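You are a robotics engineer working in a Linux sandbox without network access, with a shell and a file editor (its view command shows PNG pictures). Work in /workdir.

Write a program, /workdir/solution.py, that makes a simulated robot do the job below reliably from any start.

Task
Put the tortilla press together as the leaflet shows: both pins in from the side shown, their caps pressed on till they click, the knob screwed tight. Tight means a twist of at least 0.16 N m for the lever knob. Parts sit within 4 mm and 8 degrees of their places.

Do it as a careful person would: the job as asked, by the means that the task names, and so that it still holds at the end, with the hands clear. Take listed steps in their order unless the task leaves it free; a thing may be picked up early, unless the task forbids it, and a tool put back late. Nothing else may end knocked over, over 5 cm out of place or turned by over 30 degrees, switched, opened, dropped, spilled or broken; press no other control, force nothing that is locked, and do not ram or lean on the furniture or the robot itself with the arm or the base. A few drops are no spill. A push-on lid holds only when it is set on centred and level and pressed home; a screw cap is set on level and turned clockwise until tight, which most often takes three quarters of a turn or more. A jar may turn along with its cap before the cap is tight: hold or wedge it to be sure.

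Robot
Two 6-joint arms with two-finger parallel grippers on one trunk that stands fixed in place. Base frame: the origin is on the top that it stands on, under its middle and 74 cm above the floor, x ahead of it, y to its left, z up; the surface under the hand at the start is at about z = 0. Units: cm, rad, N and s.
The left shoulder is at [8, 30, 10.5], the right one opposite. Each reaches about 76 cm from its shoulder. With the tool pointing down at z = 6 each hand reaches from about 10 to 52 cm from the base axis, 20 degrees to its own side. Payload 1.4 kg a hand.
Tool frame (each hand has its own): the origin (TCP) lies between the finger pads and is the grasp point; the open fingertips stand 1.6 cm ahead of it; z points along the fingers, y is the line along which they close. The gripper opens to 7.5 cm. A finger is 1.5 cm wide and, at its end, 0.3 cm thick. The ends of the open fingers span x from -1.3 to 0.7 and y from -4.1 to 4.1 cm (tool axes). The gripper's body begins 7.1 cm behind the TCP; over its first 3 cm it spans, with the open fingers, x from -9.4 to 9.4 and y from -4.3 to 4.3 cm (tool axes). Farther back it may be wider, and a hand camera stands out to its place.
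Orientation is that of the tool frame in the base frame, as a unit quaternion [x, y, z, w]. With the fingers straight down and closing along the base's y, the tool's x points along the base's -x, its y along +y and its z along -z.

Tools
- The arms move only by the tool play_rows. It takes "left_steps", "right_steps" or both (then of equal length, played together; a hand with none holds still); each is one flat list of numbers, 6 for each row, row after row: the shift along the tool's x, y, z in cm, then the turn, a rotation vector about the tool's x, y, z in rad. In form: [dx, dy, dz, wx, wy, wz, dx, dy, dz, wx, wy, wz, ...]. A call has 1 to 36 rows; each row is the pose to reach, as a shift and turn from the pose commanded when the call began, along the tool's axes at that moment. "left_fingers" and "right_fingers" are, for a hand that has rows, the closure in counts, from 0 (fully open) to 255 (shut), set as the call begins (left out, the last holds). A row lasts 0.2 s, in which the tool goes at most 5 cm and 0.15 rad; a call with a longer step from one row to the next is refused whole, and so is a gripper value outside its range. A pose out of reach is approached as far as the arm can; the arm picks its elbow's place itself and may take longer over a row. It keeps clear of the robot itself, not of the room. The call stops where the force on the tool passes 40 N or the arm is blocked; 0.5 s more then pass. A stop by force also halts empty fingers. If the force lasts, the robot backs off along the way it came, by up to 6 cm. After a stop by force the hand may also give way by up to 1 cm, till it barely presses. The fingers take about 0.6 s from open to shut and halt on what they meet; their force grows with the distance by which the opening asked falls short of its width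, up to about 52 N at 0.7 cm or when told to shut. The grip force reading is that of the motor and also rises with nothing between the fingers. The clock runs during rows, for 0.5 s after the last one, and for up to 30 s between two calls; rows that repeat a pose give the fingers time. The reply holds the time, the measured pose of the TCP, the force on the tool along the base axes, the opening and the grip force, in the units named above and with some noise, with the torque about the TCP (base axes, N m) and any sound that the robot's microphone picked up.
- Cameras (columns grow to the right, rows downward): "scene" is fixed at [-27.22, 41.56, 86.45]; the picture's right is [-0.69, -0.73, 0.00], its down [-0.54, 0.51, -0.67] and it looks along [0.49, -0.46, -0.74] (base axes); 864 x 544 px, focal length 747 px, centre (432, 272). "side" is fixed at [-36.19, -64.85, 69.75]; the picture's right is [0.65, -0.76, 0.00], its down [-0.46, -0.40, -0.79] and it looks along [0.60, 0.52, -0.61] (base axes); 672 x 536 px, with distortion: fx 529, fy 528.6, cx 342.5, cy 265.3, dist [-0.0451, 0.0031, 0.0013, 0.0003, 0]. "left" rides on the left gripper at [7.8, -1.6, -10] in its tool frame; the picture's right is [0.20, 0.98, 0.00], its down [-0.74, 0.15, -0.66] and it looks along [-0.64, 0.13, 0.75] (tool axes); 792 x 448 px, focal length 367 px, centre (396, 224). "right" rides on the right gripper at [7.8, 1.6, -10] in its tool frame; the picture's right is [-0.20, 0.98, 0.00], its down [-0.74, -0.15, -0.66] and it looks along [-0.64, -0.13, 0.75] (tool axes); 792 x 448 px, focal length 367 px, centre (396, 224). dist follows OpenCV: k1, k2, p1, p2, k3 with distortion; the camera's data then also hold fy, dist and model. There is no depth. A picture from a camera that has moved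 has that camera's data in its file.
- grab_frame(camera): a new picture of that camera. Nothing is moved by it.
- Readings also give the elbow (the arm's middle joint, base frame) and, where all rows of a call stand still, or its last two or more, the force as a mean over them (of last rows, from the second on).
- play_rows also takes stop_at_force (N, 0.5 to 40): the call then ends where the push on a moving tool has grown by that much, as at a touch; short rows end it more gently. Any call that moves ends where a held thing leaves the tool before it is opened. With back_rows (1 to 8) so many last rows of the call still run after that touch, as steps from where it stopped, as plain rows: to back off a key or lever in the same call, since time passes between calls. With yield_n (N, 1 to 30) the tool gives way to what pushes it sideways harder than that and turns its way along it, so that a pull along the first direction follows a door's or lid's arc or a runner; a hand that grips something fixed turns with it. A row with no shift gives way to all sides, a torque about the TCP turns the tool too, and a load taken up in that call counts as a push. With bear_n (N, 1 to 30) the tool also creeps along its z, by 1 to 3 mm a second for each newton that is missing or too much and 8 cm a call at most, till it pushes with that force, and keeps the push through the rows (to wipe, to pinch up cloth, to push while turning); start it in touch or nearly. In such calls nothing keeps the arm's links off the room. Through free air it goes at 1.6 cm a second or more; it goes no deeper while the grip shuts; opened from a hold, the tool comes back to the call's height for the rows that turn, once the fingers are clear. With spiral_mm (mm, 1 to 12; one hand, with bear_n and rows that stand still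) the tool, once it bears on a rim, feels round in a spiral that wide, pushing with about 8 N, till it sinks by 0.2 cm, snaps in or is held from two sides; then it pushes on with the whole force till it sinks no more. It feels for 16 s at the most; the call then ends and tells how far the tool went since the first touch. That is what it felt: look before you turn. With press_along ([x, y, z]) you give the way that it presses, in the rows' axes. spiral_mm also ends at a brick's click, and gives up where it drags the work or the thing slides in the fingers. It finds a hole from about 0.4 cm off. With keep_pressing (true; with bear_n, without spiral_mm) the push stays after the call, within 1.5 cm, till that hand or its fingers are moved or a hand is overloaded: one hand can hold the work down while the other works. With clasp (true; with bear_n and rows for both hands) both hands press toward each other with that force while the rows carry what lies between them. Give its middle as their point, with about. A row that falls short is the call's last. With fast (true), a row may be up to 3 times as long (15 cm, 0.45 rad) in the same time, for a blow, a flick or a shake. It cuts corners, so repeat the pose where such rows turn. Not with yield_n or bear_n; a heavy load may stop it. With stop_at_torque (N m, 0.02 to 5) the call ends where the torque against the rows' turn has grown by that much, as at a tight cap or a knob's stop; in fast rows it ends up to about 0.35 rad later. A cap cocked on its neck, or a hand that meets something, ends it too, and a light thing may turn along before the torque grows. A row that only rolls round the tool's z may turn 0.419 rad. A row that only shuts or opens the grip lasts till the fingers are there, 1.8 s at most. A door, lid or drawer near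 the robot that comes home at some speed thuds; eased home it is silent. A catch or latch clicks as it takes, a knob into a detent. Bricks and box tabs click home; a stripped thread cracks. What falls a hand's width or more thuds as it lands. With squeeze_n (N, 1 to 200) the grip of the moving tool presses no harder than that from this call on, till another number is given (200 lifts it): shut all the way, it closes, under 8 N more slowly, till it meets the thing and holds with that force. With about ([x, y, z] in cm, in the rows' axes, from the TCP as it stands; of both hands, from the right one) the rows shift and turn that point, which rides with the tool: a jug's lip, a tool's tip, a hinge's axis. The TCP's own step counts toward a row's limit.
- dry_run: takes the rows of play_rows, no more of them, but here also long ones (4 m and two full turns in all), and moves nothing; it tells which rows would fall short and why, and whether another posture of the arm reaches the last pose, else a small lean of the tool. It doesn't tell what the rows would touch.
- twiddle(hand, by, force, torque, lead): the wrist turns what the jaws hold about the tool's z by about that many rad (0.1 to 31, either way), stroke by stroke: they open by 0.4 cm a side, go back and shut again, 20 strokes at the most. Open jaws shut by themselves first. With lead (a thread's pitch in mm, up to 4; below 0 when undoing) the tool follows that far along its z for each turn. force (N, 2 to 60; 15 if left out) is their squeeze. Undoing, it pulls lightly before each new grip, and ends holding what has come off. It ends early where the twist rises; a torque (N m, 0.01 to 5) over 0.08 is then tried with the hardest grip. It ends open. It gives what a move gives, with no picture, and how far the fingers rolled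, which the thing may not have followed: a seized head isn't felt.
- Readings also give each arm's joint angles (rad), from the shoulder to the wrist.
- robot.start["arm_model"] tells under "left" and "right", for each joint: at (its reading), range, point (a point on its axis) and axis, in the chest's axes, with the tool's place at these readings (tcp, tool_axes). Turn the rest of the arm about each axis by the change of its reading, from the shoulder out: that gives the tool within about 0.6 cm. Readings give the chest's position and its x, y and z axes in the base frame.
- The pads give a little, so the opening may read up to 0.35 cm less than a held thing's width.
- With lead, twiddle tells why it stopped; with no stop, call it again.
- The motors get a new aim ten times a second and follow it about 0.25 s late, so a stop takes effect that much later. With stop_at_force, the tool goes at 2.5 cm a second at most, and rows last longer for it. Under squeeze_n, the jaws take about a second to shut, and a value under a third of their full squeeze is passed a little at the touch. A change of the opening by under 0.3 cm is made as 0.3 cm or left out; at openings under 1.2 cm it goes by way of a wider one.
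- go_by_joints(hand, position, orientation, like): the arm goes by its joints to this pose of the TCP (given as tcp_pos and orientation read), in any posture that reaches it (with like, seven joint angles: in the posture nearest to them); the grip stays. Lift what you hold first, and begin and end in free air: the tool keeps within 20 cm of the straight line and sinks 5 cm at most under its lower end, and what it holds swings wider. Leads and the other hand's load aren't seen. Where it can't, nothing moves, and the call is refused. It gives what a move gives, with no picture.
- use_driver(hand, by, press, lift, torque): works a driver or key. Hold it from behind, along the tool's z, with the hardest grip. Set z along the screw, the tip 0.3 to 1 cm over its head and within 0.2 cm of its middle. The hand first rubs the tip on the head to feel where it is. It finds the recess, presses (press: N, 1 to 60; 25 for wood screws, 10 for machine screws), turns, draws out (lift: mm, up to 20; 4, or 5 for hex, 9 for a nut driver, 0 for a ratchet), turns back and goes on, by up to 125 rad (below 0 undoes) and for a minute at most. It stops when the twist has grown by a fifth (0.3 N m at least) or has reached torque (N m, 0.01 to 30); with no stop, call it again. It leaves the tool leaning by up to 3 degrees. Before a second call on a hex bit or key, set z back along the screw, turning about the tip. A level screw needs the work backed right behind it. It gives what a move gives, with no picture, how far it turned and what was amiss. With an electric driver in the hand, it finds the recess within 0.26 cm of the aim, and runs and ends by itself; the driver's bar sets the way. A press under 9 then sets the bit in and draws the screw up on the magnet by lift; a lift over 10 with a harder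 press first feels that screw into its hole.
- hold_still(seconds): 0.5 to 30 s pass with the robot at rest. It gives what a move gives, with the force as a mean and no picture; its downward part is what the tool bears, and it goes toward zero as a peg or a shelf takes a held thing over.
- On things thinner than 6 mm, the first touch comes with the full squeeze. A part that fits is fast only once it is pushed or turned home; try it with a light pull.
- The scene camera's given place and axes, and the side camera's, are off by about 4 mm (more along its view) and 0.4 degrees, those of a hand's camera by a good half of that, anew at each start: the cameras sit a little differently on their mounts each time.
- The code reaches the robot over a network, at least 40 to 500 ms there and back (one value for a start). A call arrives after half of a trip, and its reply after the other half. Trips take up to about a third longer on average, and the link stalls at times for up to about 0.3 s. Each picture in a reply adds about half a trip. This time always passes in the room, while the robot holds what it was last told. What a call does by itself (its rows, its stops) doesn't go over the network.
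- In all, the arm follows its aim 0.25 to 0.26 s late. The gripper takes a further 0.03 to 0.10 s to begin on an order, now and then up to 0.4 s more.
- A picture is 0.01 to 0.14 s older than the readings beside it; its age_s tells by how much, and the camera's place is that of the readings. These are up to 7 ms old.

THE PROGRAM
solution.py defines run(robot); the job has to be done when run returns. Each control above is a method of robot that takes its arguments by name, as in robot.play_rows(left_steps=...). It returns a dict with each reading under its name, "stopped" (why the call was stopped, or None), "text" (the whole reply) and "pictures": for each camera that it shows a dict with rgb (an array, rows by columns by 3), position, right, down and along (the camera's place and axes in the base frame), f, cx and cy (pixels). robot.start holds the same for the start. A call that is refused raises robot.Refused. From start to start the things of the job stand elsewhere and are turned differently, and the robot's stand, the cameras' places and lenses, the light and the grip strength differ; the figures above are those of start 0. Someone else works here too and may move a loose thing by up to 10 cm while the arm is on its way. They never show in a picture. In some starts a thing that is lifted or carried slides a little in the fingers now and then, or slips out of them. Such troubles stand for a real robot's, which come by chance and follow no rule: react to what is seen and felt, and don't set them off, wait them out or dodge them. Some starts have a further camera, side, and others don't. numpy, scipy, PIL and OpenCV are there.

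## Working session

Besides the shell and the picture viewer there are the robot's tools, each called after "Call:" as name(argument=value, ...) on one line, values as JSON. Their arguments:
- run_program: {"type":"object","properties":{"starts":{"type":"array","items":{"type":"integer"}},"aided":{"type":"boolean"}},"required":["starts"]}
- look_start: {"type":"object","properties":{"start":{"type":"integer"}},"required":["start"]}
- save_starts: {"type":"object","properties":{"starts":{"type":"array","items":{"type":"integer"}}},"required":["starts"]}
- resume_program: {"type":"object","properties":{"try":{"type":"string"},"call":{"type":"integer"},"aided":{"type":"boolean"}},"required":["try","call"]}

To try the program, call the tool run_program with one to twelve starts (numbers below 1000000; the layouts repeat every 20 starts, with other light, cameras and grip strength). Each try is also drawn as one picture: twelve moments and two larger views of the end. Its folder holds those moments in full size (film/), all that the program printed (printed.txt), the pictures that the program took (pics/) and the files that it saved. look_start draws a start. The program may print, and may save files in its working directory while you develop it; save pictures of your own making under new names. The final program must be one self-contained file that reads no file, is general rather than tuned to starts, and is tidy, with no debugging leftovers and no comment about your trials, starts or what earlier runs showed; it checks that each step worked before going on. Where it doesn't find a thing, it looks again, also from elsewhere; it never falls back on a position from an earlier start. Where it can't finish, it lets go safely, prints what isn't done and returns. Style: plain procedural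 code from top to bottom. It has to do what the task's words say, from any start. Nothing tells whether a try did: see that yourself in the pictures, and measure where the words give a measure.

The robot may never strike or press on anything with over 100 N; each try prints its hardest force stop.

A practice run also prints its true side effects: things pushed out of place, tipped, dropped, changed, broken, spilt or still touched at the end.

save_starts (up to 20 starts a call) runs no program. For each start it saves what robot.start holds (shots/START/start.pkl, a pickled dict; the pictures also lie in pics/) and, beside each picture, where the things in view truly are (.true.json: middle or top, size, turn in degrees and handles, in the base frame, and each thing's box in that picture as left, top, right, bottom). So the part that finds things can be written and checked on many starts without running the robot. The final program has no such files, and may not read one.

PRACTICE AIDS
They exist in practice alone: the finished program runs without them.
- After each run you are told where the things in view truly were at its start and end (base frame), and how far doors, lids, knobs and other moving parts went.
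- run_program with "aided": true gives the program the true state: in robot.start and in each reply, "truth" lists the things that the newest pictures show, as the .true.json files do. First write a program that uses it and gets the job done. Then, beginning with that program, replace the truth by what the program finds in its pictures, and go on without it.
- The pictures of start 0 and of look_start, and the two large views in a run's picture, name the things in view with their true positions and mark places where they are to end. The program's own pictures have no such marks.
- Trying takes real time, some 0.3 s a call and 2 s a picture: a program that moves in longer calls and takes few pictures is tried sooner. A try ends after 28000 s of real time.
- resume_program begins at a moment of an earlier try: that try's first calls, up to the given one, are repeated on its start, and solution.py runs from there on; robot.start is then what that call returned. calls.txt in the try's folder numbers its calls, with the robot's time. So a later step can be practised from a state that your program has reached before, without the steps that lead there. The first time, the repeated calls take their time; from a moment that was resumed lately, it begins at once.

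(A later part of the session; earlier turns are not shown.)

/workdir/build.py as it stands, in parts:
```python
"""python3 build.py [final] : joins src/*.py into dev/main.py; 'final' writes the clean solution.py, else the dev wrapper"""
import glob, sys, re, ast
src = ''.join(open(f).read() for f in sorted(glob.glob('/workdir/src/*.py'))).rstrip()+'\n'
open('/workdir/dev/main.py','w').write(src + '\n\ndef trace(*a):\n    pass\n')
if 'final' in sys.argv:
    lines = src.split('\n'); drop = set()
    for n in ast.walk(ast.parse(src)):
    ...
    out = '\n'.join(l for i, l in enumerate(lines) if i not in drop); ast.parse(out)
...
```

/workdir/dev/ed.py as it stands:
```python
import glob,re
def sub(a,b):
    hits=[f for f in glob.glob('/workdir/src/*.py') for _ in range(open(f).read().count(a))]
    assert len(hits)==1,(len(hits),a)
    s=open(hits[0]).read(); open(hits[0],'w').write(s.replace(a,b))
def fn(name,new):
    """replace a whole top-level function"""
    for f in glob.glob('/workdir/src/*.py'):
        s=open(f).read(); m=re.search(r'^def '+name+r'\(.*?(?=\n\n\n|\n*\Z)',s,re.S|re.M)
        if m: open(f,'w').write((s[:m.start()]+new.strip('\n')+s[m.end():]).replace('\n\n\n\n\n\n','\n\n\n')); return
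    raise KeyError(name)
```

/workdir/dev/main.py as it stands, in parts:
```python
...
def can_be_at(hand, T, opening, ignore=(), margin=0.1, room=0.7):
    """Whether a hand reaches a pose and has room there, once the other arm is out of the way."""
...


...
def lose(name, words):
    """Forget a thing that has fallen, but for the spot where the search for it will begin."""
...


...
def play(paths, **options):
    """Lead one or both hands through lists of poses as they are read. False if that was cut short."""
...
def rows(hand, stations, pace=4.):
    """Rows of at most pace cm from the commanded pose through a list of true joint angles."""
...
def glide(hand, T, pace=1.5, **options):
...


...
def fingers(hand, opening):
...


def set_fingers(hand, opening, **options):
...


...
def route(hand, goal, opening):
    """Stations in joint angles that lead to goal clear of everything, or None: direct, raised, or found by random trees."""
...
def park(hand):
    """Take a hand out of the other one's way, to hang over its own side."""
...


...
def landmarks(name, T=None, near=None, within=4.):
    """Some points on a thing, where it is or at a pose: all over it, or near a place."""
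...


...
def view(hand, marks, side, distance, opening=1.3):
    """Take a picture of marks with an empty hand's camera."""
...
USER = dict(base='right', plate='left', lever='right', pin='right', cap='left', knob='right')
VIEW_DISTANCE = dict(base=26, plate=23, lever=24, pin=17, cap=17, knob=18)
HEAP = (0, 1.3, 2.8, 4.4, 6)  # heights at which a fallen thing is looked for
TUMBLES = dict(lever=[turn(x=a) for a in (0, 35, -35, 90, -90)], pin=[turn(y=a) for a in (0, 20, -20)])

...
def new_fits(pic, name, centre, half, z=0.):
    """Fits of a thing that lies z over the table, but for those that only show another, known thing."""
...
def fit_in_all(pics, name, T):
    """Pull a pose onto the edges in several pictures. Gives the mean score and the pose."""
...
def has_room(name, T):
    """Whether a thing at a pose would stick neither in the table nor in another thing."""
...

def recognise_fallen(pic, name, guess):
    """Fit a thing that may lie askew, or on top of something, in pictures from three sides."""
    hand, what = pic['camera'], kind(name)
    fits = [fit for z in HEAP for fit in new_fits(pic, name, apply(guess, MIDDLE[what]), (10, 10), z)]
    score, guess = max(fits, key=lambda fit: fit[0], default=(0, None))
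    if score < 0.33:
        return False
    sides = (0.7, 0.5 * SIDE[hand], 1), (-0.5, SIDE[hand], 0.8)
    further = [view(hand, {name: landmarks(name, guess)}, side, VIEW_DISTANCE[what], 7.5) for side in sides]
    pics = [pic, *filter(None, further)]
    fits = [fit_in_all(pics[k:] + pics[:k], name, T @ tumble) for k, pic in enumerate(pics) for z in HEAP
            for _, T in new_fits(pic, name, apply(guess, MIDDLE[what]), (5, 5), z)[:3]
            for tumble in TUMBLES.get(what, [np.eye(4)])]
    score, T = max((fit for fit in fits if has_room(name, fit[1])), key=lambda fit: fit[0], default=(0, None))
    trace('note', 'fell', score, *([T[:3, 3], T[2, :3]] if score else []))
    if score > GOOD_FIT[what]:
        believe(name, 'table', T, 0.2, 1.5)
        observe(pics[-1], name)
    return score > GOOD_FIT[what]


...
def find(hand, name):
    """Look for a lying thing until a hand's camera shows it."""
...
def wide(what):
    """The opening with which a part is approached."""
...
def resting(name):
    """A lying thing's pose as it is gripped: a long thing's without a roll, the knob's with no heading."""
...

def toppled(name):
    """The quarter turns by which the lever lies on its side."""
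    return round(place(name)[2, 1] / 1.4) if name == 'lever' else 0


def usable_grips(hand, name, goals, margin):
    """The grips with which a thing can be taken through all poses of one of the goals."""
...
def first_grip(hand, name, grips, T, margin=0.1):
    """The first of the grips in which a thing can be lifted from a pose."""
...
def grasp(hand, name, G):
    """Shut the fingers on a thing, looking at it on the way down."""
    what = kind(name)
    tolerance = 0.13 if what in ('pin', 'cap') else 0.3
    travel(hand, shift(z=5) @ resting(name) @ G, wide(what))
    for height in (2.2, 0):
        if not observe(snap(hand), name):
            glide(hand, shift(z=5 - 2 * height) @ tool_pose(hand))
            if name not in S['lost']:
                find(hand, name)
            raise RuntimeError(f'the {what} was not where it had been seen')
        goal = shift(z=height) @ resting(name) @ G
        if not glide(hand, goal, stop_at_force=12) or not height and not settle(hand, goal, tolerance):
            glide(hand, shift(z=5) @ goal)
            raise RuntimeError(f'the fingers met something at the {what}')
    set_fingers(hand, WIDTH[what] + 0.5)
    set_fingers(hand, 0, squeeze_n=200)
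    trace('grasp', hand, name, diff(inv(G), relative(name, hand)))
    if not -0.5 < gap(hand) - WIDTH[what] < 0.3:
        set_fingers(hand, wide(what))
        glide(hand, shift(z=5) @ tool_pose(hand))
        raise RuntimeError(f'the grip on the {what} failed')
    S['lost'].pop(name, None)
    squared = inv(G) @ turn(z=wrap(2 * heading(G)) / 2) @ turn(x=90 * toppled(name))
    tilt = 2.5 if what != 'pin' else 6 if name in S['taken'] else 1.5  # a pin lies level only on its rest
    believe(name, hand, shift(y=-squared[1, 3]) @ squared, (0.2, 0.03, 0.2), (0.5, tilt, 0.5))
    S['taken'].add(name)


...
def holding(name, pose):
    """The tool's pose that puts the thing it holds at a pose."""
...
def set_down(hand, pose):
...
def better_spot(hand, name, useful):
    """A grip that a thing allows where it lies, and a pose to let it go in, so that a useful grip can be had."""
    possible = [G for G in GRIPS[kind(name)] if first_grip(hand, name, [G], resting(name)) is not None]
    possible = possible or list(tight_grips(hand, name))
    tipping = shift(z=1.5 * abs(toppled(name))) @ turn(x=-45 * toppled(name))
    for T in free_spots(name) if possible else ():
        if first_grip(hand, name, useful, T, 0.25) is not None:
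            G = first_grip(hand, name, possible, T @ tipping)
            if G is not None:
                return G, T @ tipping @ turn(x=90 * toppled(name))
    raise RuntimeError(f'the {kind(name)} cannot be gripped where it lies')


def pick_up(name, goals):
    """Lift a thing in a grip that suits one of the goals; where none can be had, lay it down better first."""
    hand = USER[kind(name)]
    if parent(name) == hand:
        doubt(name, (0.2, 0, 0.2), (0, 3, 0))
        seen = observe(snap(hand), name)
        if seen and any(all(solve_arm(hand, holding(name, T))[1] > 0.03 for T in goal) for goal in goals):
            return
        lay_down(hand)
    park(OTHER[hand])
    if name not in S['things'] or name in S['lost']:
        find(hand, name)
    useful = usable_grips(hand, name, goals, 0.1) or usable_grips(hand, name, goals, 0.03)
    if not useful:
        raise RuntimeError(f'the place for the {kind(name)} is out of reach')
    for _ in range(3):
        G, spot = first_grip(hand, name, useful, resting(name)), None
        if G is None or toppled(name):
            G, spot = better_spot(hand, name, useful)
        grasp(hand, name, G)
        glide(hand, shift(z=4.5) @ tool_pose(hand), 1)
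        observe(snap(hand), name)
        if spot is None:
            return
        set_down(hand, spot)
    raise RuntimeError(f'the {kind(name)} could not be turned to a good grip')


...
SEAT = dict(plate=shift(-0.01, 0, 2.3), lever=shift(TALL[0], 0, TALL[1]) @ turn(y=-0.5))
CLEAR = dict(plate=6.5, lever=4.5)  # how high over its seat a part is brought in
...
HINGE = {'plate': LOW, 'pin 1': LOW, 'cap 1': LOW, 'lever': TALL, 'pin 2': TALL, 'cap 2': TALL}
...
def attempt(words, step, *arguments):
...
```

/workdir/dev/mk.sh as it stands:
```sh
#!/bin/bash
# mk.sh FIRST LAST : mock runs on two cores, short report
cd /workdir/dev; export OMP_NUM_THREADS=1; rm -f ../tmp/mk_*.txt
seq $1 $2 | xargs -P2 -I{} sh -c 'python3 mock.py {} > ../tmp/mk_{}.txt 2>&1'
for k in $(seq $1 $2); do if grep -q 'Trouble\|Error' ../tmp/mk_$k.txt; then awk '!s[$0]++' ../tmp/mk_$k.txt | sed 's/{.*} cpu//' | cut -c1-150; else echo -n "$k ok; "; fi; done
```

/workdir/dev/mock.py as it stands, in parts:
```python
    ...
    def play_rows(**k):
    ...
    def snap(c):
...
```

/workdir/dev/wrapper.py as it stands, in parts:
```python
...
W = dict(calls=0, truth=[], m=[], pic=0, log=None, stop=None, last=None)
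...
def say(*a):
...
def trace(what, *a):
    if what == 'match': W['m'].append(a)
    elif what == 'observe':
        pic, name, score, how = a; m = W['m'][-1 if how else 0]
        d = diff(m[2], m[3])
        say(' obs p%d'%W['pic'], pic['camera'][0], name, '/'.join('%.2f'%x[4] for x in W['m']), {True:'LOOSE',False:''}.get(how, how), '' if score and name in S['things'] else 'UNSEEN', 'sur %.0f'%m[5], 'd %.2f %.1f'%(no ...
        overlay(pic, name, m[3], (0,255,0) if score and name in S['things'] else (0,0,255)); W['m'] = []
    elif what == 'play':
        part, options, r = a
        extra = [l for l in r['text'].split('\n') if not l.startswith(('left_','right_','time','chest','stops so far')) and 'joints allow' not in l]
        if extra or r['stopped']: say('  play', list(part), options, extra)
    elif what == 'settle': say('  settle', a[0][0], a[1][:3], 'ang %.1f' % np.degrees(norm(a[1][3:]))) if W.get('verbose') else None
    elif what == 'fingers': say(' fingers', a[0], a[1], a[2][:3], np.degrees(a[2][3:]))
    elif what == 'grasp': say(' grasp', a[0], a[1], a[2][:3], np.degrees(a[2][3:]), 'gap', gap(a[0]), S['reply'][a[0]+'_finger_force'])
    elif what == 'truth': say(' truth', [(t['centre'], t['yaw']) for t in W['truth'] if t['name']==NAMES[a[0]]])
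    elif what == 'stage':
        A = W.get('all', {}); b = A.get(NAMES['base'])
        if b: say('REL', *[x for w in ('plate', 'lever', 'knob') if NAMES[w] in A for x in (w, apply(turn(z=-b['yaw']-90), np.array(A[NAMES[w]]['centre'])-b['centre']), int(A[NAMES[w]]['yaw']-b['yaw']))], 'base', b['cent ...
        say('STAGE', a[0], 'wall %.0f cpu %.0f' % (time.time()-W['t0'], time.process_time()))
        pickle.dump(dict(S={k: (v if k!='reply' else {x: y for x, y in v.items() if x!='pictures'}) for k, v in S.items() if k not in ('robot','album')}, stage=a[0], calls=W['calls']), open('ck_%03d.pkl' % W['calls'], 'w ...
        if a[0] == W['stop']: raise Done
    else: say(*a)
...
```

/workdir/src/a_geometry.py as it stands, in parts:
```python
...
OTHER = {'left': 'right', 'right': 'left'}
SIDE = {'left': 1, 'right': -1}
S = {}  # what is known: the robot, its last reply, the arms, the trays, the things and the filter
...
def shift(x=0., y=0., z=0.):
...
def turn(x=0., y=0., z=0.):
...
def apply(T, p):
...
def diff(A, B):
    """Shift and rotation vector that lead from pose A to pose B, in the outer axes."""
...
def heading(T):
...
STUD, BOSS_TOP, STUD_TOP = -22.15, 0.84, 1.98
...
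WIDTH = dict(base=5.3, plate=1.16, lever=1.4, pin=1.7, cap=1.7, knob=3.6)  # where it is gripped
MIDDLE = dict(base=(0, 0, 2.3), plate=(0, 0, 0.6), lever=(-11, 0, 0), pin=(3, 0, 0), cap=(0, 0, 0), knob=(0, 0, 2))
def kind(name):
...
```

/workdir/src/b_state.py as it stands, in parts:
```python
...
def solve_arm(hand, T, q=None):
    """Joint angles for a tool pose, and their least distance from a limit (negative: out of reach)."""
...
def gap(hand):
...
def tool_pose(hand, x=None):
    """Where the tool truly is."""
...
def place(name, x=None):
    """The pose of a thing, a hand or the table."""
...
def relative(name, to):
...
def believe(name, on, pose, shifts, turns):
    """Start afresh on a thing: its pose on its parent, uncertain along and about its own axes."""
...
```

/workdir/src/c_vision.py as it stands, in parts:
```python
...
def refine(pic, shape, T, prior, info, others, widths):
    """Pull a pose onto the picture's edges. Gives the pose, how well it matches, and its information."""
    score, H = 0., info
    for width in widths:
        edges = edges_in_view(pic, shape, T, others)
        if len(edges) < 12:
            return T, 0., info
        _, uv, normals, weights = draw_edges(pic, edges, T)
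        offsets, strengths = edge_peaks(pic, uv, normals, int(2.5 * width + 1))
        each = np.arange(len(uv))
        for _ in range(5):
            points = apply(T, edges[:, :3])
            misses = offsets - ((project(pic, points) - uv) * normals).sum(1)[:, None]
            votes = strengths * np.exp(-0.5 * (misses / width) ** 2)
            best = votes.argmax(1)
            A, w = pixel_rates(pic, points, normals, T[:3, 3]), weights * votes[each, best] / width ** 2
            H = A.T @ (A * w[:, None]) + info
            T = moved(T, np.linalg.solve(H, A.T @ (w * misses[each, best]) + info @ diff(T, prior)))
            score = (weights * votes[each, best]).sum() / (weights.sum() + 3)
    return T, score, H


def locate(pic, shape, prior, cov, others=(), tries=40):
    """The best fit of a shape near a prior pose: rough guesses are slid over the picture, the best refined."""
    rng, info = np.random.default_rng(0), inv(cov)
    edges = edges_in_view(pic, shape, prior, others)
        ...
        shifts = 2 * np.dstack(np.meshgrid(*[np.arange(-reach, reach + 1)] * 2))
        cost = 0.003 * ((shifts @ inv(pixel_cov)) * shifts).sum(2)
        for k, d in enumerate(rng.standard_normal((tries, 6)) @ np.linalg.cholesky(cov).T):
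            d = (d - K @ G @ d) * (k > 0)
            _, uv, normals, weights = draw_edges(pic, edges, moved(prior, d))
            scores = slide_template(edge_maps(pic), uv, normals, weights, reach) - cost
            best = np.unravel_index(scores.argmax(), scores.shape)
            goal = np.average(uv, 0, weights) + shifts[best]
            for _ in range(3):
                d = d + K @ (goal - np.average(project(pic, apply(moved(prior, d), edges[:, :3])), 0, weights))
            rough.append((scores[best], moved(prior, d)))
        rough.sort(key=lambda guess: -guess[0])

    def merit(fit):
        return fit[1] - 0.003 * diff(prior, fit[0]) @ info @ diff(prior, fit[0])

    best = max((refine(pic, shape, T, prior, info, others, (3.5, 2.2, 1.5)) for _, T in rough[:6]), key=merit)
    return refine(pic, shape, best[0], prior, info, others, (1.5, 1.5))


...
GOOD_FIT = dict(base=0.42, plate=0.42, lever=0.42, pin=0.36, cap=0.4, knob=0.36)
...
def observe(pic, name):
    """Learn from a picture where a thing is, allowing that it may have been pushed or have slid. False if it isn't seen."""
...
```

View /workdir/tmp/s.png

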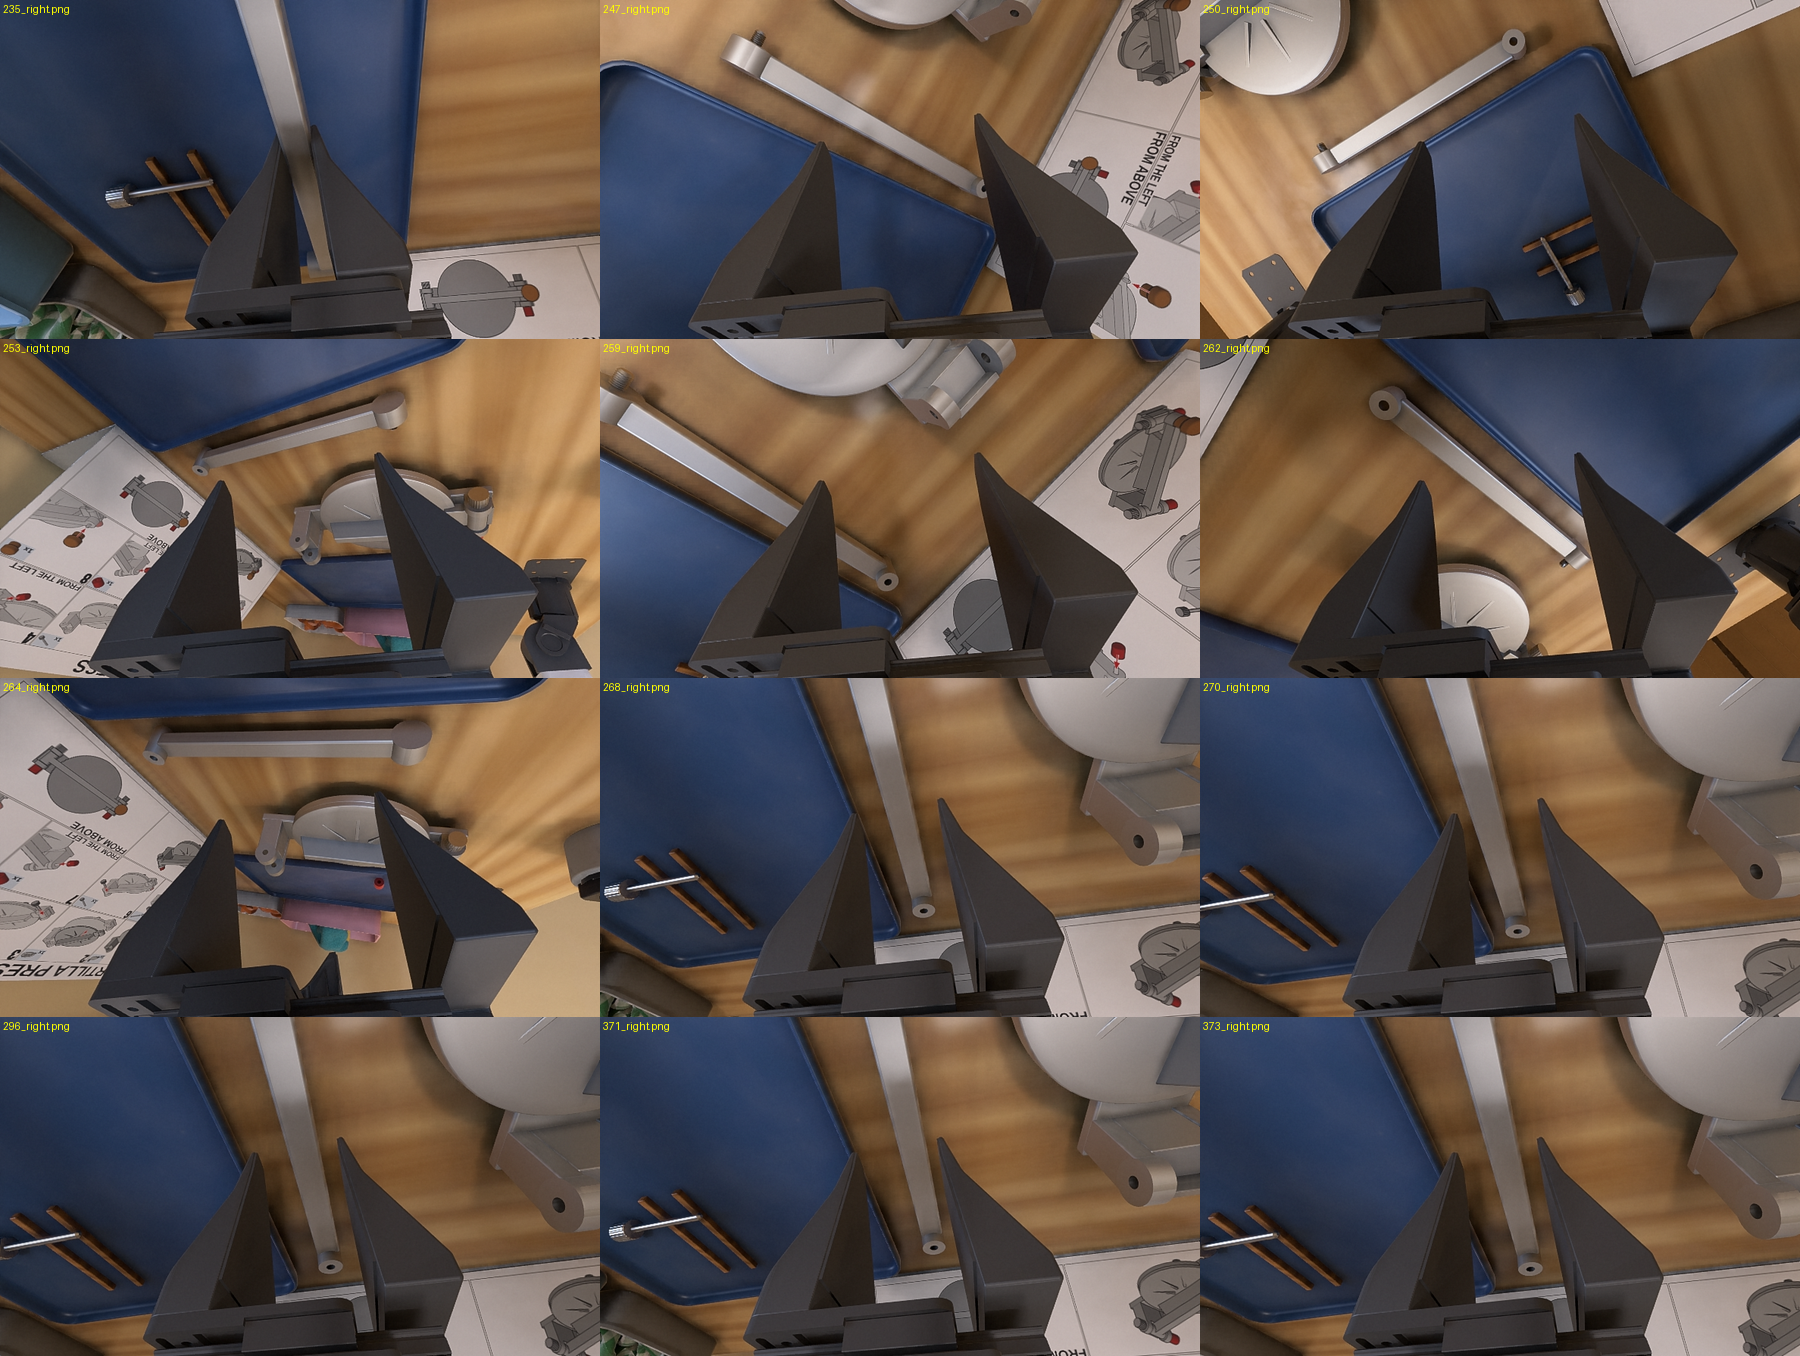

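```bash
cd /workdir && grep -h 'grasp right lever' runs/0[12]*/log.txt | awk '{print $(NF-1)}' | sort | uniq -c | tr '\n' ';'; cat > solution.py <<'E'
def run(robot):
    print(robot.start['text'])
    robot.grab_frame(camera='right')
    r = robot.play_rows(right_steps=[0,0,-1,0,0,0, 0,0,-2,0,0,0, 0,0,-3,0,0,0, 0,0,-4,0,0,0])
    print(r['right_finger_gap'], r['right_finger_force'], r['right_tcp_pos'])
    robot.grab_frame(camera='right')
E
```

```text
      1 1.33;      1 1.34;      3 1.35;     21 1.36;     10 1.37;      5 1.38;
```

Call:
resume_program(try="021_start202", call=236)

```text
start 202: the program ran to its end; ended at 626 s after 3 calls; force stops 0; side effects: none; picture: runs/022_start202/film.png
truly, at the start (base frame, cm): press base middle [24.9, 1.1, 3.9], turned -76.0 degrees; upper press plate middle [38.1, 29.5, 2.0], turned -138.0 degrees; press lever middle [34.8, -24.0, 1.9], turned -88.0 degrees; hinge pin middle [40.2, -35.3, 1.3], turned -100.0 degrees; hinge pin middle [46.2, -35.1, 1.3], turned -100.0 degrees; lever knob middle [21.7, -42.8, 2.3], turned 47.0 degrees; pin cap middle [22.7, 28.2, 1.3], turned 175.0 degrees; pin cap middle [23.1, 21.7, 1.3], turned 175.0 degrees; blue plate tray middle [34.6, 29.9, 0.8], turned -87.0 degrees; blue lever tray middle [35.5, -31.0, 0.8], turned -88.0 degrees; yellow t-shirt middle [34.8, -58.0, 3.9], its own corners (two of the hem, then the upper outer ends) [[34.1, -62.9, 0.6], [35.8, -58.4, 0.5], [42.9, -52.7, 0.5], [24.2, -59.7, 0.5]], the middle of its top edge [33.8, -53.8, 1.1], 18% lying open; pink washing basket middle [34.2, 58.0, 3.5], turned -90.0 degrees; teal t-shirt middle [33.9, 58.7, 4.0], its own corners (two of the hem, then the upper outer ends)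 [[34.1, 50.9, 0.5], [33.9, 57.4, 0.5], [43.0, 63.5, 0.5], [26.0, 52.9, 0.5]], the middle of its top edge [35.5, 66.0, 1.6], 18% lying open; blue washing basket middle [34.2, -58.0, 3.5], turned -90.0 degrees; orange napkin middle [58.6, 58.0, 2.0], its own corners [[50.4, 63.6, 0.5], [53.0, 50.0, 0.5], [64.2, 49.1, 2.7], [67.5, 66.1, 2.2]], 31% lying open; white linen basket middle [58.9, 58.0, 2.3], turned -90.0 degrees
truly, at the end (base frame, cm): press base middle [27.5, 0.9, 3.9], turned -91.0 degrees; upper press plate middle [26.0, 1.0, 4.0], turned -91.0 degrees; press lever middle [34.7, -12.4, 1.5], turned 127.0 degrees; hinge pin middle [40.2, -35.3, 1.3], turned -100.0 degrees; hinge pin middle [17.2, 1.1, 3.3], turned -1.0 degrees; lever knob middle [21.7, -42.8, 2.3], turned 47.0 degrees; pin cap middle [17.3, 4.8, 3.3], turned 178.0 degrees; pin cap middle [23.1, 21.7, 1.3], turned 175.0 degrees; blue plate tray middle [34.6, 29.9, 0.8], turned -87.0 degrees; blue lever tray middle [35.5, -31.0, 0.8], turned -88.0 degrees; teal t-shirt middle [33.9, 58.7, 4.0], its own corners (two of the hem, then the upper outer ends) [[34.1, 50.9, 0.5], [33.9, 57.4, 0.5], [43.0, 63.5, 0.5], [26.0, 52.9, 0.5]], the middle of its top edge [35.5, 66.0, 1.6], 18% lying open; pink washing basket middle [34.2, 58.0, 3.5], turned -90.0 degrees; press leaflet middle [63.8, 0.0, 13.3], turned -90.0 degrees; orange napkin middle [58.6, 58.0, 2.0], its own corners [[50.4, 63.6, 0.5], [53.0, 50.0, 0.5], [64.2, 49.1, 2.7], [67.5, 66.1, 2.2]], 31% lying open; white linen basket middle [58.9, 58.0, 2.3], turned -90.0 degrees
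time: 623.0
left_tcp_pos: [30.2, 31.36, 16.14]
left_orientation: [0.018, 0.99, 0.018, 0.136]
left_contact_force: [-1.5, -0.8, 0.8]
left_torque: [-0.03, -0.01, 0.02]
left_finger_gap: 7.52
left_finger_force: 0.1
left_joint angles: [-0.028, -0.19, 0.0, 1.841, 1.215, 1.593, -0.068]
left_elbow: [3.0, 29.9, 36.4]
right_tcp_pos: [34.27, -12.97, 7.24]
right_orientation: [-0.002, 1.0, 0.009, -0.008]
right_contact_force: [0.2, 0.4, -1.1]
right_torque: [0.0, -0.02, -0.02]
right_finger_gap: 3.96
right_finger_force: 0.0
right_joint angles: [0.469, 0.389, 0.0, 1.571, 1.187, 1.546, 0.466]
right_elbow: [16.71, -24.62, 34.9]
right joints allow a turn about the tool's z of: [1.571, -2.618]
chest position: [0.01, 0.02, 10.49]
chest axes: [[1.0, 0.0, 0.0], [0.0, 1.0, 0.0], [0.0, 0.0, 1.0]]
3.96 0.1 [34.29, -12.98, 11.23]
```

Call:
resume_program(try="021_start202", call=234)

```text
start 202: the program ran to its end; ended at 622 s after 3 calls; force stops 0; side effects: tp lever is still touched; picture: runs/023_start202/film.png
truly, at the start (base frame, cm): press base middle [24.9, 1.1, 3.9], turned -76.0 degrees; upper press plate middle [38.1, 29.5, 2.0], turned -138.0 degrees; press lever middle [34.8, -24.0, 1.9], turned -88.0 degrees; hinge pin middle [40.2, -35.3, 1.3], turned -100.0 degrees; hinge pin middle [46.2, -35.1, 1.3], turned -100.0 degrees; lever knob middle [21.7, -42.8, 2.3], turned 47.0 degrees; pin cap middle [22.7, 28.2, 1.3], turned 175.0 degrees; pin cap middle [23.1, 21.7, 1.3], turned 175.0 degrees; blue plate tray middle [34.6, 29.9, 0.8], turned -87.0 degrees; blue lever tray middle [35.5, -31.0, 0.8], turned -88.0 degrees; yellow t-shirt middle [34.8, -58.0, 3.9], its own corners (two of the hem, then the upper outer ends) [[34.1, -62.9, 0.6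], [35.8, -58.4, 0.5], [42.9, -52.7, 0.5], [24.2, -59.7, 0.5]], the middle of its top edge [33.8, -53.8, 1.1], 18% lying open; pink washing basket middle [34.2, 58.0, 3.5], turned -90.0 degrees; teal t-shirt middle [33.9, 58.7, 4.0], its own corners (two of the hem, then the upper outer ends) [[34.1, 50.9, 0.5], [33.9, 57.4, 0.5], [43.0, 63.5, 0.5], [26.0, 52.9, 0.5]], the middle of its top edge [35.5, 66.0, 1.6], 18% lying open; blue washing basket middle [34.2, -58.0, 3.5], turned -90.0 degrees; orange napkin middle [58.6, 58.0, 2.0], its own corners [[50.4, 63.6, 0.5], [53.0, 50.0, 0.5], [64.2, 49.1, 2.7], [67.5, 66.1, 2.2]], 31% lying open; white linen basket middle [58.9, 58.0, 2.3], turned -90.0 degrees
truly, at the end (base frame, cm): press base middle [27.5, 0.9, 3.9], turned -91.0 degrees; upper press plate middle [26.0, 1.0, 4.0], turned -91.0 degrees; press lever middle [34.7, -12.4, 4.7], turned 113.0 degrees; hinge pin middle [40.2, -35.3, 1.3], turned -100.0 degrees; hinge pin middle [17.2, 1.1, 3.3], turned -1.0 degrees; lever knob middle [21.7, -42.8, 2.3], turned 47.0 degrees; pin cap middle [17.3, 4.8, 3.3], turned 178.0 degrees; pin cap middle [23.1, 21.7, 1.3], turned 175.0 degrees; blue plate tray middle [34.6, 29.9, 0.8], turned -87.0 degrees; blue lever tray middle [35.5, -31.0, 0.8], turned -88.0 degrees; teal t-shirt middle [33.9, 58.7, 4.0], its own corners (two of the hem, then the upper outer ends) [[34.1, 50.9, 0.5], [33.9, 57.4, 0.5], [43.0, 63.5, 0.5], [26.0, 52.9, 0.5]], the middle of its top edge [35.5, 66.0, 1.6], 18% lying open; pink washing basket middle [34.2, 58.0, 3.5], turned -90.0 degrees; press leaflet middle [63.8, 0.0, 13.3], turned -90.0 degrees; orange napkin middle [58.6, 58.0, 2.0], its own corners [[50.4, 63.6, 0.5], [53.0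, 50.0, 0.5], [64.2, 49.1, 2.7], [67.5, 66.1, 2.2]], 31% lying open; white linen basket middle [58.9, 58.0, 2.3], turned -90.0 degrees
time: 619.6
left_tcp_pos: [30.2, 31.36, 16.14]
left_orientation: [0.018, 0.99, 0.018, 0.136]
left_contact_force: [-1.5, -0.8, 0.8]
left_mean force: [-0.18, -0.13, 0.14]
left_torque: [0.01, 0.0, 0.0]
left_finger_gap: 7.52
left_finger_force: 0.0
left_joint angles: [-0.028, -0.19, 0.0, 1.841, 1.215, 1.593, -0.068]
left_elbow: [3.0, 29.91, 36.39]
right_tcp_pos: [34.4, -12.89, 2.54]
right_orientation: [-0.002, 1.0, 0.011, -0.004]
right_contact_force: [0.4, 0.7, -0.2]
right_mean force: [1.05, 0.71, 0.25]
right_torque: [-0.05, 0.02, -0.03]
right_finger_gap: 1.76
right_finger_force: 55.2
right_joint angles: [0.469, 0.431, 0.0, 1.702, 1.007, 1.546, 0.466]
right_elbow: [17.6, -24.12, 34.5]
right joints allow a turn about the tool's z of: [1.571, -2.618]
chest position: [0.01, 0.02, 10.49]
chest axes: [[1.0, 0.0, 0.0], [0.0, 1.0, 0.0], [0.0, 0.0, 1.0]]
1.76 54.3 [34.35, -12.93, 5.85]
```

```bash
cd /workdir && cp tmp/solution_021.py solution.py; ls runs/021_start201/pics | grep png | sed -n 55,112p | tr '\n' ' '
```

```text
181_left.png 183_left.png 190_right.png 192_scene.png 193_side.png 196_left.png 198_left.png 201_left.png 203_left.png 213_left.png 215_left.png 218_left.png 220_left.png 222_right.png 225_right.png 228_right.png 244_left.png 266_left.png 271_right.png 273_right.png 284_left.png 289_right.png 292_right.png 294_right.png 298_right.png 300_right.png 310_left.png 314_right.png 317_right.png 319_right.png 323_right.png 325_right.png 331_right.png 337_left.png 342_right.png 345_right.png 347_right.png 351_right.png 353_right.png 359_right.png 361_right.png 364_left.png 369_left.png 376_right.png 377_left.png 387_left.png 389_scene.png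 390_side.png 393_right.png 396_right.png 398_right.png 407_right.png 409_right.png 411_right.png 417_left.png 420_left.png 422_left.png 436_left.png 
```

```bash
cd /workdir && P=runs/021_start201/pics; python3 dev/sheet.py 3 520 $P/273_right.png $P/289_right.png $P/300_right.png $P/314_right.png $P/325_right.png $P/331_right.png $P/342_right.png $P/353_right.png $P/359_right.png
```

```text
(no output)
```

View /workdir/tmp/s.png

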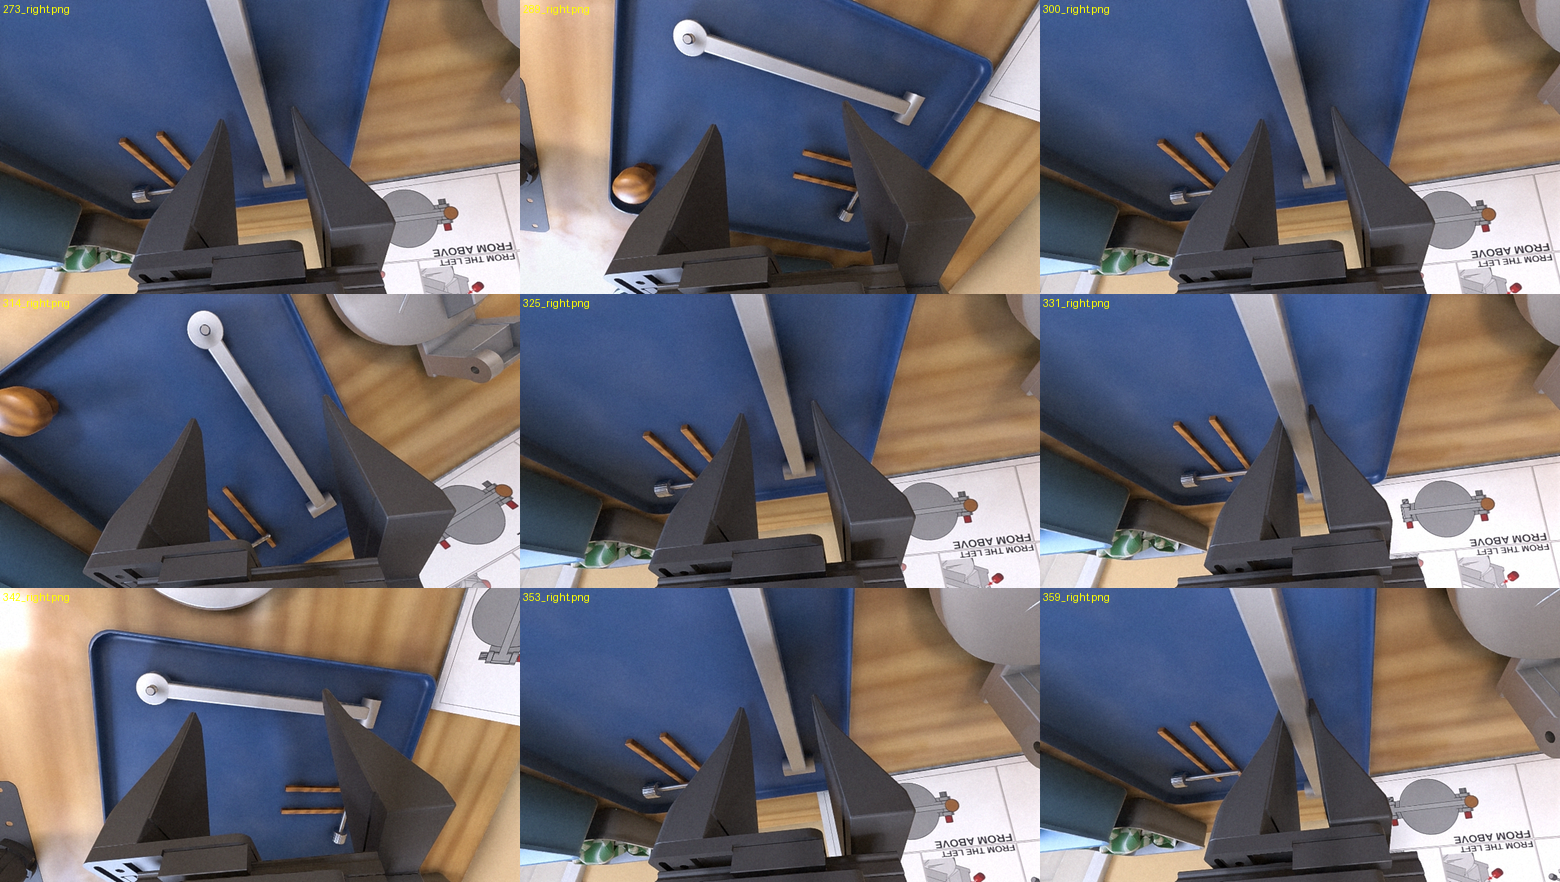

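```bash
cd /workdir && grep -A1 ' fell ' runs/*/log.txt | grep -v '^--' | cut -c1-150 | sed 's/runs\///; s/\/log.txt//' | paste - - | awk '{$1=$1};1' | sed -E 's/ [0-9]+_start[0-9]+-[0-9]+ [0-9]+s//' | cut -c1-130; ls dev; df -h . | tail -1; du -sh runs
```

```text
017_start1:83 190s fell [-0.07 0.01 3.19 0.02 0.12 -0.00] obs p32 l plate 0.68/0.68 sur 2 d 0.23 0.5 r 20 err[0.87 -0.05 -0.08] ya
017_start1:155 363s fell [-0.00 0.03 -0.72 0.13 -0.01 -0.00] obs p53 r pin 1 0.44/0.44 sur 1 d 0.11 0.5 r 19 err[1.11 0.60 -1.55]
017_start14:126 256s fell [0.00 0.01 -0.32 -0.09 -0.00 0.00] obs p44 r pin 1 0.51/0.51 sur 1 d 0.15 0.4 r 19 err[0.08 0.23 -0.25]
017_start14:155 310s fell [-0.01 0.01 -0.06 -0.07 -0.06 -0.00] TROUBLE the pin had moved
017_start14:230 454s fell [0.00 0.00 0.34 -0.02 -0.00 0.00] fingers left 0.59 [0.19 0.15 -0.30] [0.17 -0.03 -0.08]
017_start15:137 289s fell [-0.00 0.00 0.78 -0.05 -0.00 -0.00] obs p45 r pin 1 0.22/0.27 UNSEEN sur 6 d 0.46 1.3 r 19 err[-0.59 -0.
017_start15:148 314s fell [-0.00 0.07 1.61 -0.22 -0.01 0.00] TROUBLE the pin had moved
017_start15:281 610s fell [-0.01 0.00 -0.07 -0.01 -0.03 -0.00] obs p81 r lever 0.17/0.21 UNSEEN sur 12 d 1.35 2.0 r 17 err[-4.81 -
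017_start15:293 638s fell [-0.00 0.00 -0.31 -0.00 0.01 0.00] TROUBLE the lever had moved
017_start16:146 327s fell [0.00 0.00 -0.19 -0.01 -0.01 0.00] obs p45 r pin 1 0.67/0.67 sur 1 d 0.36 1.7 r 19 err[-1.15 -1.27 -0.04
017_start16:286 661s fell [-0.13 0.01 1.83 -0.01 0.15 0.00] obs p78 r lever 0.42/0.44 LOOSE sur 2 d 0.62 1.2 r 18 err[-0.55 -0.87 
017_start16:300 693s fell [-0.01 0.00 4.42 0.00 0.04 -0.00] TROUBLE the lever had moved
017_start16:379 875s fell [0.00 0.00 -0.30 0.01 0.02 0.00] obs p103 r pin 2 0.65/0.65 sur 0 d 0.08 1.4 r 19 err[-1.24 -0.94 -0.04]
017_start16:465 1056s fell [0.00 0.00 0.13 0.00 0.00 0.00] fingers left 0.62 [-0.15 0.04 0.20] [0.12 0.01 0.15]
017_start17:75 177s fell [-0.00 0.00 -0.11 0.00 0.00 -0.00] obs p30 l plate 0.66/0.66 sur 1 d 0.14 0.5 r 20 err[-0.37 -0.37 0.05] 
017_start17:258 640s fell [0.02 -0.00 1.25 -0.10 -0.06 -0.00] obs p74 r lever 0.36/0.38 UNSEEN sur 13 d 0.56 2.4 r 18 err[-0.60 -1
017_start17:274 684s fell [-0.02 0.00 -3.57 -0.01 0.06 0.00] TROUBLE the lever had moved
017_start7:80 190s fell [-0.07 0.01 3.16 0.01 0.12 -0.00] obs p32 l plate 0.75/0.75 sur 2 d 0.20 0.3 r 20 err[-0.33 0.03 -0.07] ya
017_start7:156 383s fell [0.00 0.00 -0.27 -0.04 -0.03 0.00] obs p54 r pin 1 0.61/0.61 sur 1 d 0.07 2.0 r 19 err[-0.25 -0.45 -0.05]
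017_start7:343 869s fell [0.05 -0.06 -0.58 -0.14 -0.18 0.01] obs p101 r pin 2 0.50/0.51 sur 7 d 0.45 0.8 r 19 err[-0.50 -0.14 -0.4
017_start7:487 1224s fell [0.19 0.15 -1.01 0.08 -0.10 0.00] obs p136 r knob 0.38/0.39 sur 0 d 0.09 0.9 r 17 err[-0.52 -0.15 -1.05]
017_start7:502 1259s fell [0.20 -0.08 0.09 -0.04 -0.10 -0.00] TROUBLE the knob had moved
017_start7:519 1299s fell [0.21 -0.08 -0.59 -0.04 -0.11 -0.00] TROUBLE the knob had moved
019_start123:69 132s fell 0.49 [41.85 31.62 0.36] [0.02 0.01 1.00] obs p28 l plate 0.66/0.66 sur 3 d 0.35 1.8 r 25 err[-0.00 -0.11
019_start130:223 463s fell 0.51 [46.04 -14.53 0.58] [-0.04 -0.02 1.00] obs p66 r lever 0.72/0.72 sur 6 d 0.76 1.5 r 24 err[0.03 -0
019_start17:71 156s fell 0.54 [44.75 36.30 0.51] [0.01 0.00 1.00] obs p29 l plate 0.63/0.63 sur 0 d 0.08 0.5 r 26 err[-0.04 -0.37 
020_start19:79 169s fell 0.40 [29.12 -1.98 2.09] [-0.01 0.00 1.00] fingers left 0.65 [-0.11 -0.12 -0.02] [0.52 0.04 0.13]
020_start19:90 211s fell 0.62 [29.01 -2.05 2.17] [-0.01 0.01 1.00] obs p38 l plate 0.61/0.61 sur 0 d 0.08 0.5 r 24 err[0.63 0.61 -
__pycache__
blk.py
calib.py
calib2.py
capstat.py
crop.py
e0.py
e1.py
ed.py
hand.py
k1.py
kin0.py
lay.py
lg.sh
lint.py
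load.py
m_base.py
m_fing.py
m_parts.py
main.py
mk.sh
mock.py
mod0.py
reach.py
replay.py
rp.sh
sheet.py
t0.py
t1.py
t2.py
t_bias.py
t_bore.py
t_clear.py
t_find.py
t_knob.py
t_kp.py
t_pin.py
t_reach.py
t_route.py
t_x.py
variants.py
vis0.py
wrapper.py
/dev/vda        252G  7.4G   74G  10% /
5.8G	runs
```

```bash
cd /workdir && cp -r src tmp/src_v7 && cd dev && cat > e1.py <<'E'
from ed import *
sub("""TUMBLES = dict(lever=[turn(x=a) for a in (0, 35, -35, 90, -90)], pin=[turn(y=a) for a in (0, 20, -20)])""",
"""TUMBLES = dict(lever=[shift(STUD / 2) @ turn(z=a) @ turn(x=roll) @ shift(-STUD / 2)
                      for a in (0, 180) for roll in range(0, 360, 45)],
               pin=[turn(y=a) for a in (20, -20)])""")
fn('recognise_fallen', '''
def recognise_fallen(pic, name, guess):
    """Fit a thing that may lie askew, or on top of something, in pictures from three sides."""
    hand, what = pic['camera'], kind(name)
    fits = [fit for z in HEAP for fit in new_fits(pic, name, apply(guess, MIDDLE[what]), (10, 10), z)]
    score, guess = max(fits, key=lambda fit: fit[0], default=(0, None))
    if score < 0.33:
        return False
    sides = (0.7, 0.5 * SIDE[hand], 1), (-0.5, SIDE[hand], 0.8)
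    further = [view(hand, {name: landmarks(name, guess)}, side, VIEW_DISTANCE[what], 7.5) for side in sides]
    pics = [pic, *filter(None, further)]
    trace('keep', name, pics, guess)
    score, T = fit_fallen(pics, name, apply(guess, MIDDLE[what]))
    trace('note', 'fell', score, *([T[:3, 3], T[2, :3], heading(T)] if score else []))
    if score > GOOD_FIT[what]:
        believe(name, 'table', T, 0.2, 1.5)
        observe(pics[-1], name)
    return score > GOOD_FIT[what]
''')
sub('''def recognise_fallen(''', '''def fit_fallen(pics, name, centre):
    """The best score and pose of a thing near a point: first fitted as if it lay flat at some height, then tumbled."""
    fits = [fit_in_all(pics[k:] + pics[:k], name, T) for k, pic in enumerate(pics) for z in HEAP
            for _, T in new_fits(pic, name, centre, (5, 5), z)[:3]]
    best = []
    for _, T in sorted(fits, key=lambda fit: -fit[0]):
        if len(best) < 3 and all(norm(diff(T, other) * [1, 1, 1, 5, 5, 5]) > 1 for other in best):
            best.append(T)
    fits += [fit_in_all(pics, name, T @ tumble) for T in best for tumble in TUMBLES.get(kind(name), ())]
    return max((fit for fit in fits if has_room(name, fit[1])), key=lambda fit: fit[0], default=(0, None))


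def recognise_fallen(''')
fn('toppled', '''
def toppled(name):
    """The angle by which the lever has rolled over; 0 if it is upright."""
    roll = np.degrees(np.arctan2(*place(name)[2, 1:3]))
    return roll if name == 'lever' and abs(roll) > 6 else 0
''')
sub("""    if not -0.5 < gap(hand) - WIDTH[what] < 0.3:
        set_fingers(hand, wide(what))
        glide(hand, shift(z=5) @ tool_pose(hand))
        raise RuntimeError(f'the grip on the {what} failed')""", """    if not -0.5 < gap(hand) - WIDTH[what] < (1.1 if toppled(name) else 0.3):
        set_fingers(hand, wide(what))
        glide(hand, shift(z=5) @ tool_pose(hand))
        lose(name, 'could not be gripped')""")
sub("@ turn(x=90 * toppled(name))\n    tilt", "@ turn(x=toppled(name))\n    tilt")
sub("""    tipping = shift(z=1.5 * abs(toppled(name))) @ turn(x=-45 * toppled(name))""", """    tip = np.clip(toppled(name), -45, 45)
    tipping = shift(z=abs(tip) / 30) @ turn(x=-tip)""")
sub("T @ tipping @ turn(x=90 * toppled(name))", "T @ tipping @ turn(x=toppled(name))")
sub("""    if name not in S['things'] or name in S['lost']:
        find(hand, name)
    useful =""", """    useful =""")
sub("""    for _ in range(3):
        G, spot = first_grip(hand, name, useful, resting(name)), None
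        if G is None or toppled(name):
            G, spot = better_spot(hand, name, useful)
        grasp(hand, name, G)
        glide(hand, shift(z=4.5) @ tool_pose(hand), 1)
        observe(snap(hand), name)
        if spot is None:
            return
        set_down(hand, spot)
""", """    for _ in range(5):
        if name not in S['things'] or name in S['lost']:
            find(hand, name)
        G, spot, roll = first_grip(hand, name, useful, resting(name)), None, toppled(name)
        if G is None or roll:
            G, spot = better_spot(hand, name, useful)
        grasp(hand, name, G)
        glide(hand, shift(z=4.5) @ tool_pose(hand), 1)
        if spot is None:
            observe(snap(hand), name)
            return
        set_down(hand, spot)
        if roll:
            S['lost'][name] = place(name)
""")
E
python3 e1.py && cd .. && python3 - <<'E'
s=open('dev/wrapper.py').read()
s=s.replace("""    elif what == 'stage':""","""    elif what == 'keep':
        say('KEEP', 'fall_%03d.pkl' % W['pic'])
        pickle.dump(dict(S={k: (v if k!='reply' else {x: y for x, y in v.items() if x!='pictures'}) for k, v in S.items() if k not in ('robot','album')}, name=a[0], guess=a[2], truth=W.get('all'), pics=[{k: p[k] for k in ('camera','rgb','mask','pose','f','cx','cy')} for p in a[1]]), open('fall_%03d.pkl' % W['pic'], 'wb'))
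    elif what == 'stage':""",1)
open('dev/wrapper.py','w').write(s)
E
cat > dev/stress.py <<'E'
import time
def stress(name, cycles, seconds, where=(0.3, 1.0)):
    rng = np.random.default_rng(); hand = USER[name]; t0 = time.time()
    def pick():
        pick_up(name, [[place('base') @ shift(z=z) @ SEAT[name] for z in (0, CLEAR[name])]])
    def drop():
        goal = holding(name, place('base') @ shift(-0.4*np.sign(HINGE[name][0]), 0, CLEAR[name]) @ SEAT[name])
        park(OTHER[hand])
        poses = rows(hand, route(hand, solve_arm(hand, goal)[0], gap(hand)), 1.)
        u = rng.uniform(*where); j = max(1, int(np.ceil(min(1, u) * len(poses))))
        play({hand: poses[:j]})
        roll = rng.choice([0, 0, 0, 25, -25, 50, -50]) * (name == 'lever') + rng.normal(0, 3); pitch = rng.normal(0, 3)
        T = holding(name, shift(z=abs(roll) / 30) @ place(name) @ shift(MIDDLE[name][0]) @ turn(x=roll, y=pitch) @ shift(-MIDDLE[name][0]))
        if can_be_at(hand, T, 4, [name], 0.03, 0): glide(hand, T)
        else: roll = 0
        say('DROP', name, u, roll, apply(relative(name, 'base'), MIDDLE[name]))
        S['robot'].play_rows(**{hand + '_steps': [0.] * 12}, **fingers(hand, 4.5))
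        set_fingers(hand, 0)
        say('DROP FAILED')
    for cycle in range(cycles + 1):
        for k, slack in enumerate((1.25, 1.25, 1.25, 0.6)):
            if attempt('pick', pick): break
            attempt('draw back', regroup, slack)
        else:
            say('GAVE UP', cycle); return False
        t = W['all']['press lever' if name == 'lever' else 'upper press plate']
        say('HELD', name, cycle, 'after', k, 'gap', gap(hand), 'yaw', t['yaw'] + 90, 'believed', heading(place(name)), 'wall %.0f' % (time.time() - t0))
        if cycle == cycles or time.time() - t0 > seconds: return True
        attempt('drop', drop)
        attempt('draw back', regroup, 1.25)
E
cat dev/stress.py > dev/stress_lever.py; echo "stress('lever', 8, 1700, (0.35, 1.15))" >> dev/stress_lever.py
python3 build.py dev "stop='fit the first pin'" "script='stress_lever.py'"; cat solution.py; dev/mk.sh 41 42 | tail -5
```

```text
import sys; sys.path.insert(0, '/workdir/dev')
import wrapper
def run(robot): wrapper.run(robot, stop='fit the first pin', script='stress_lever.py')
41 ok; 42 ok; 
```

```bash
cd /workdir/dev && python3 - <<'E'
from ed import *
sub("""        lose(name, 'could not be gripped')""", """        if name != 'base':
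            S['lost'][name] = place(name)
        raise RuntimeError(f'the grip on the {what} failed')""")
E
cd .. && python3 build.py dev "stop='fit the first pin'" "script='stress_lever.py'"
```

```text
(no output)
```

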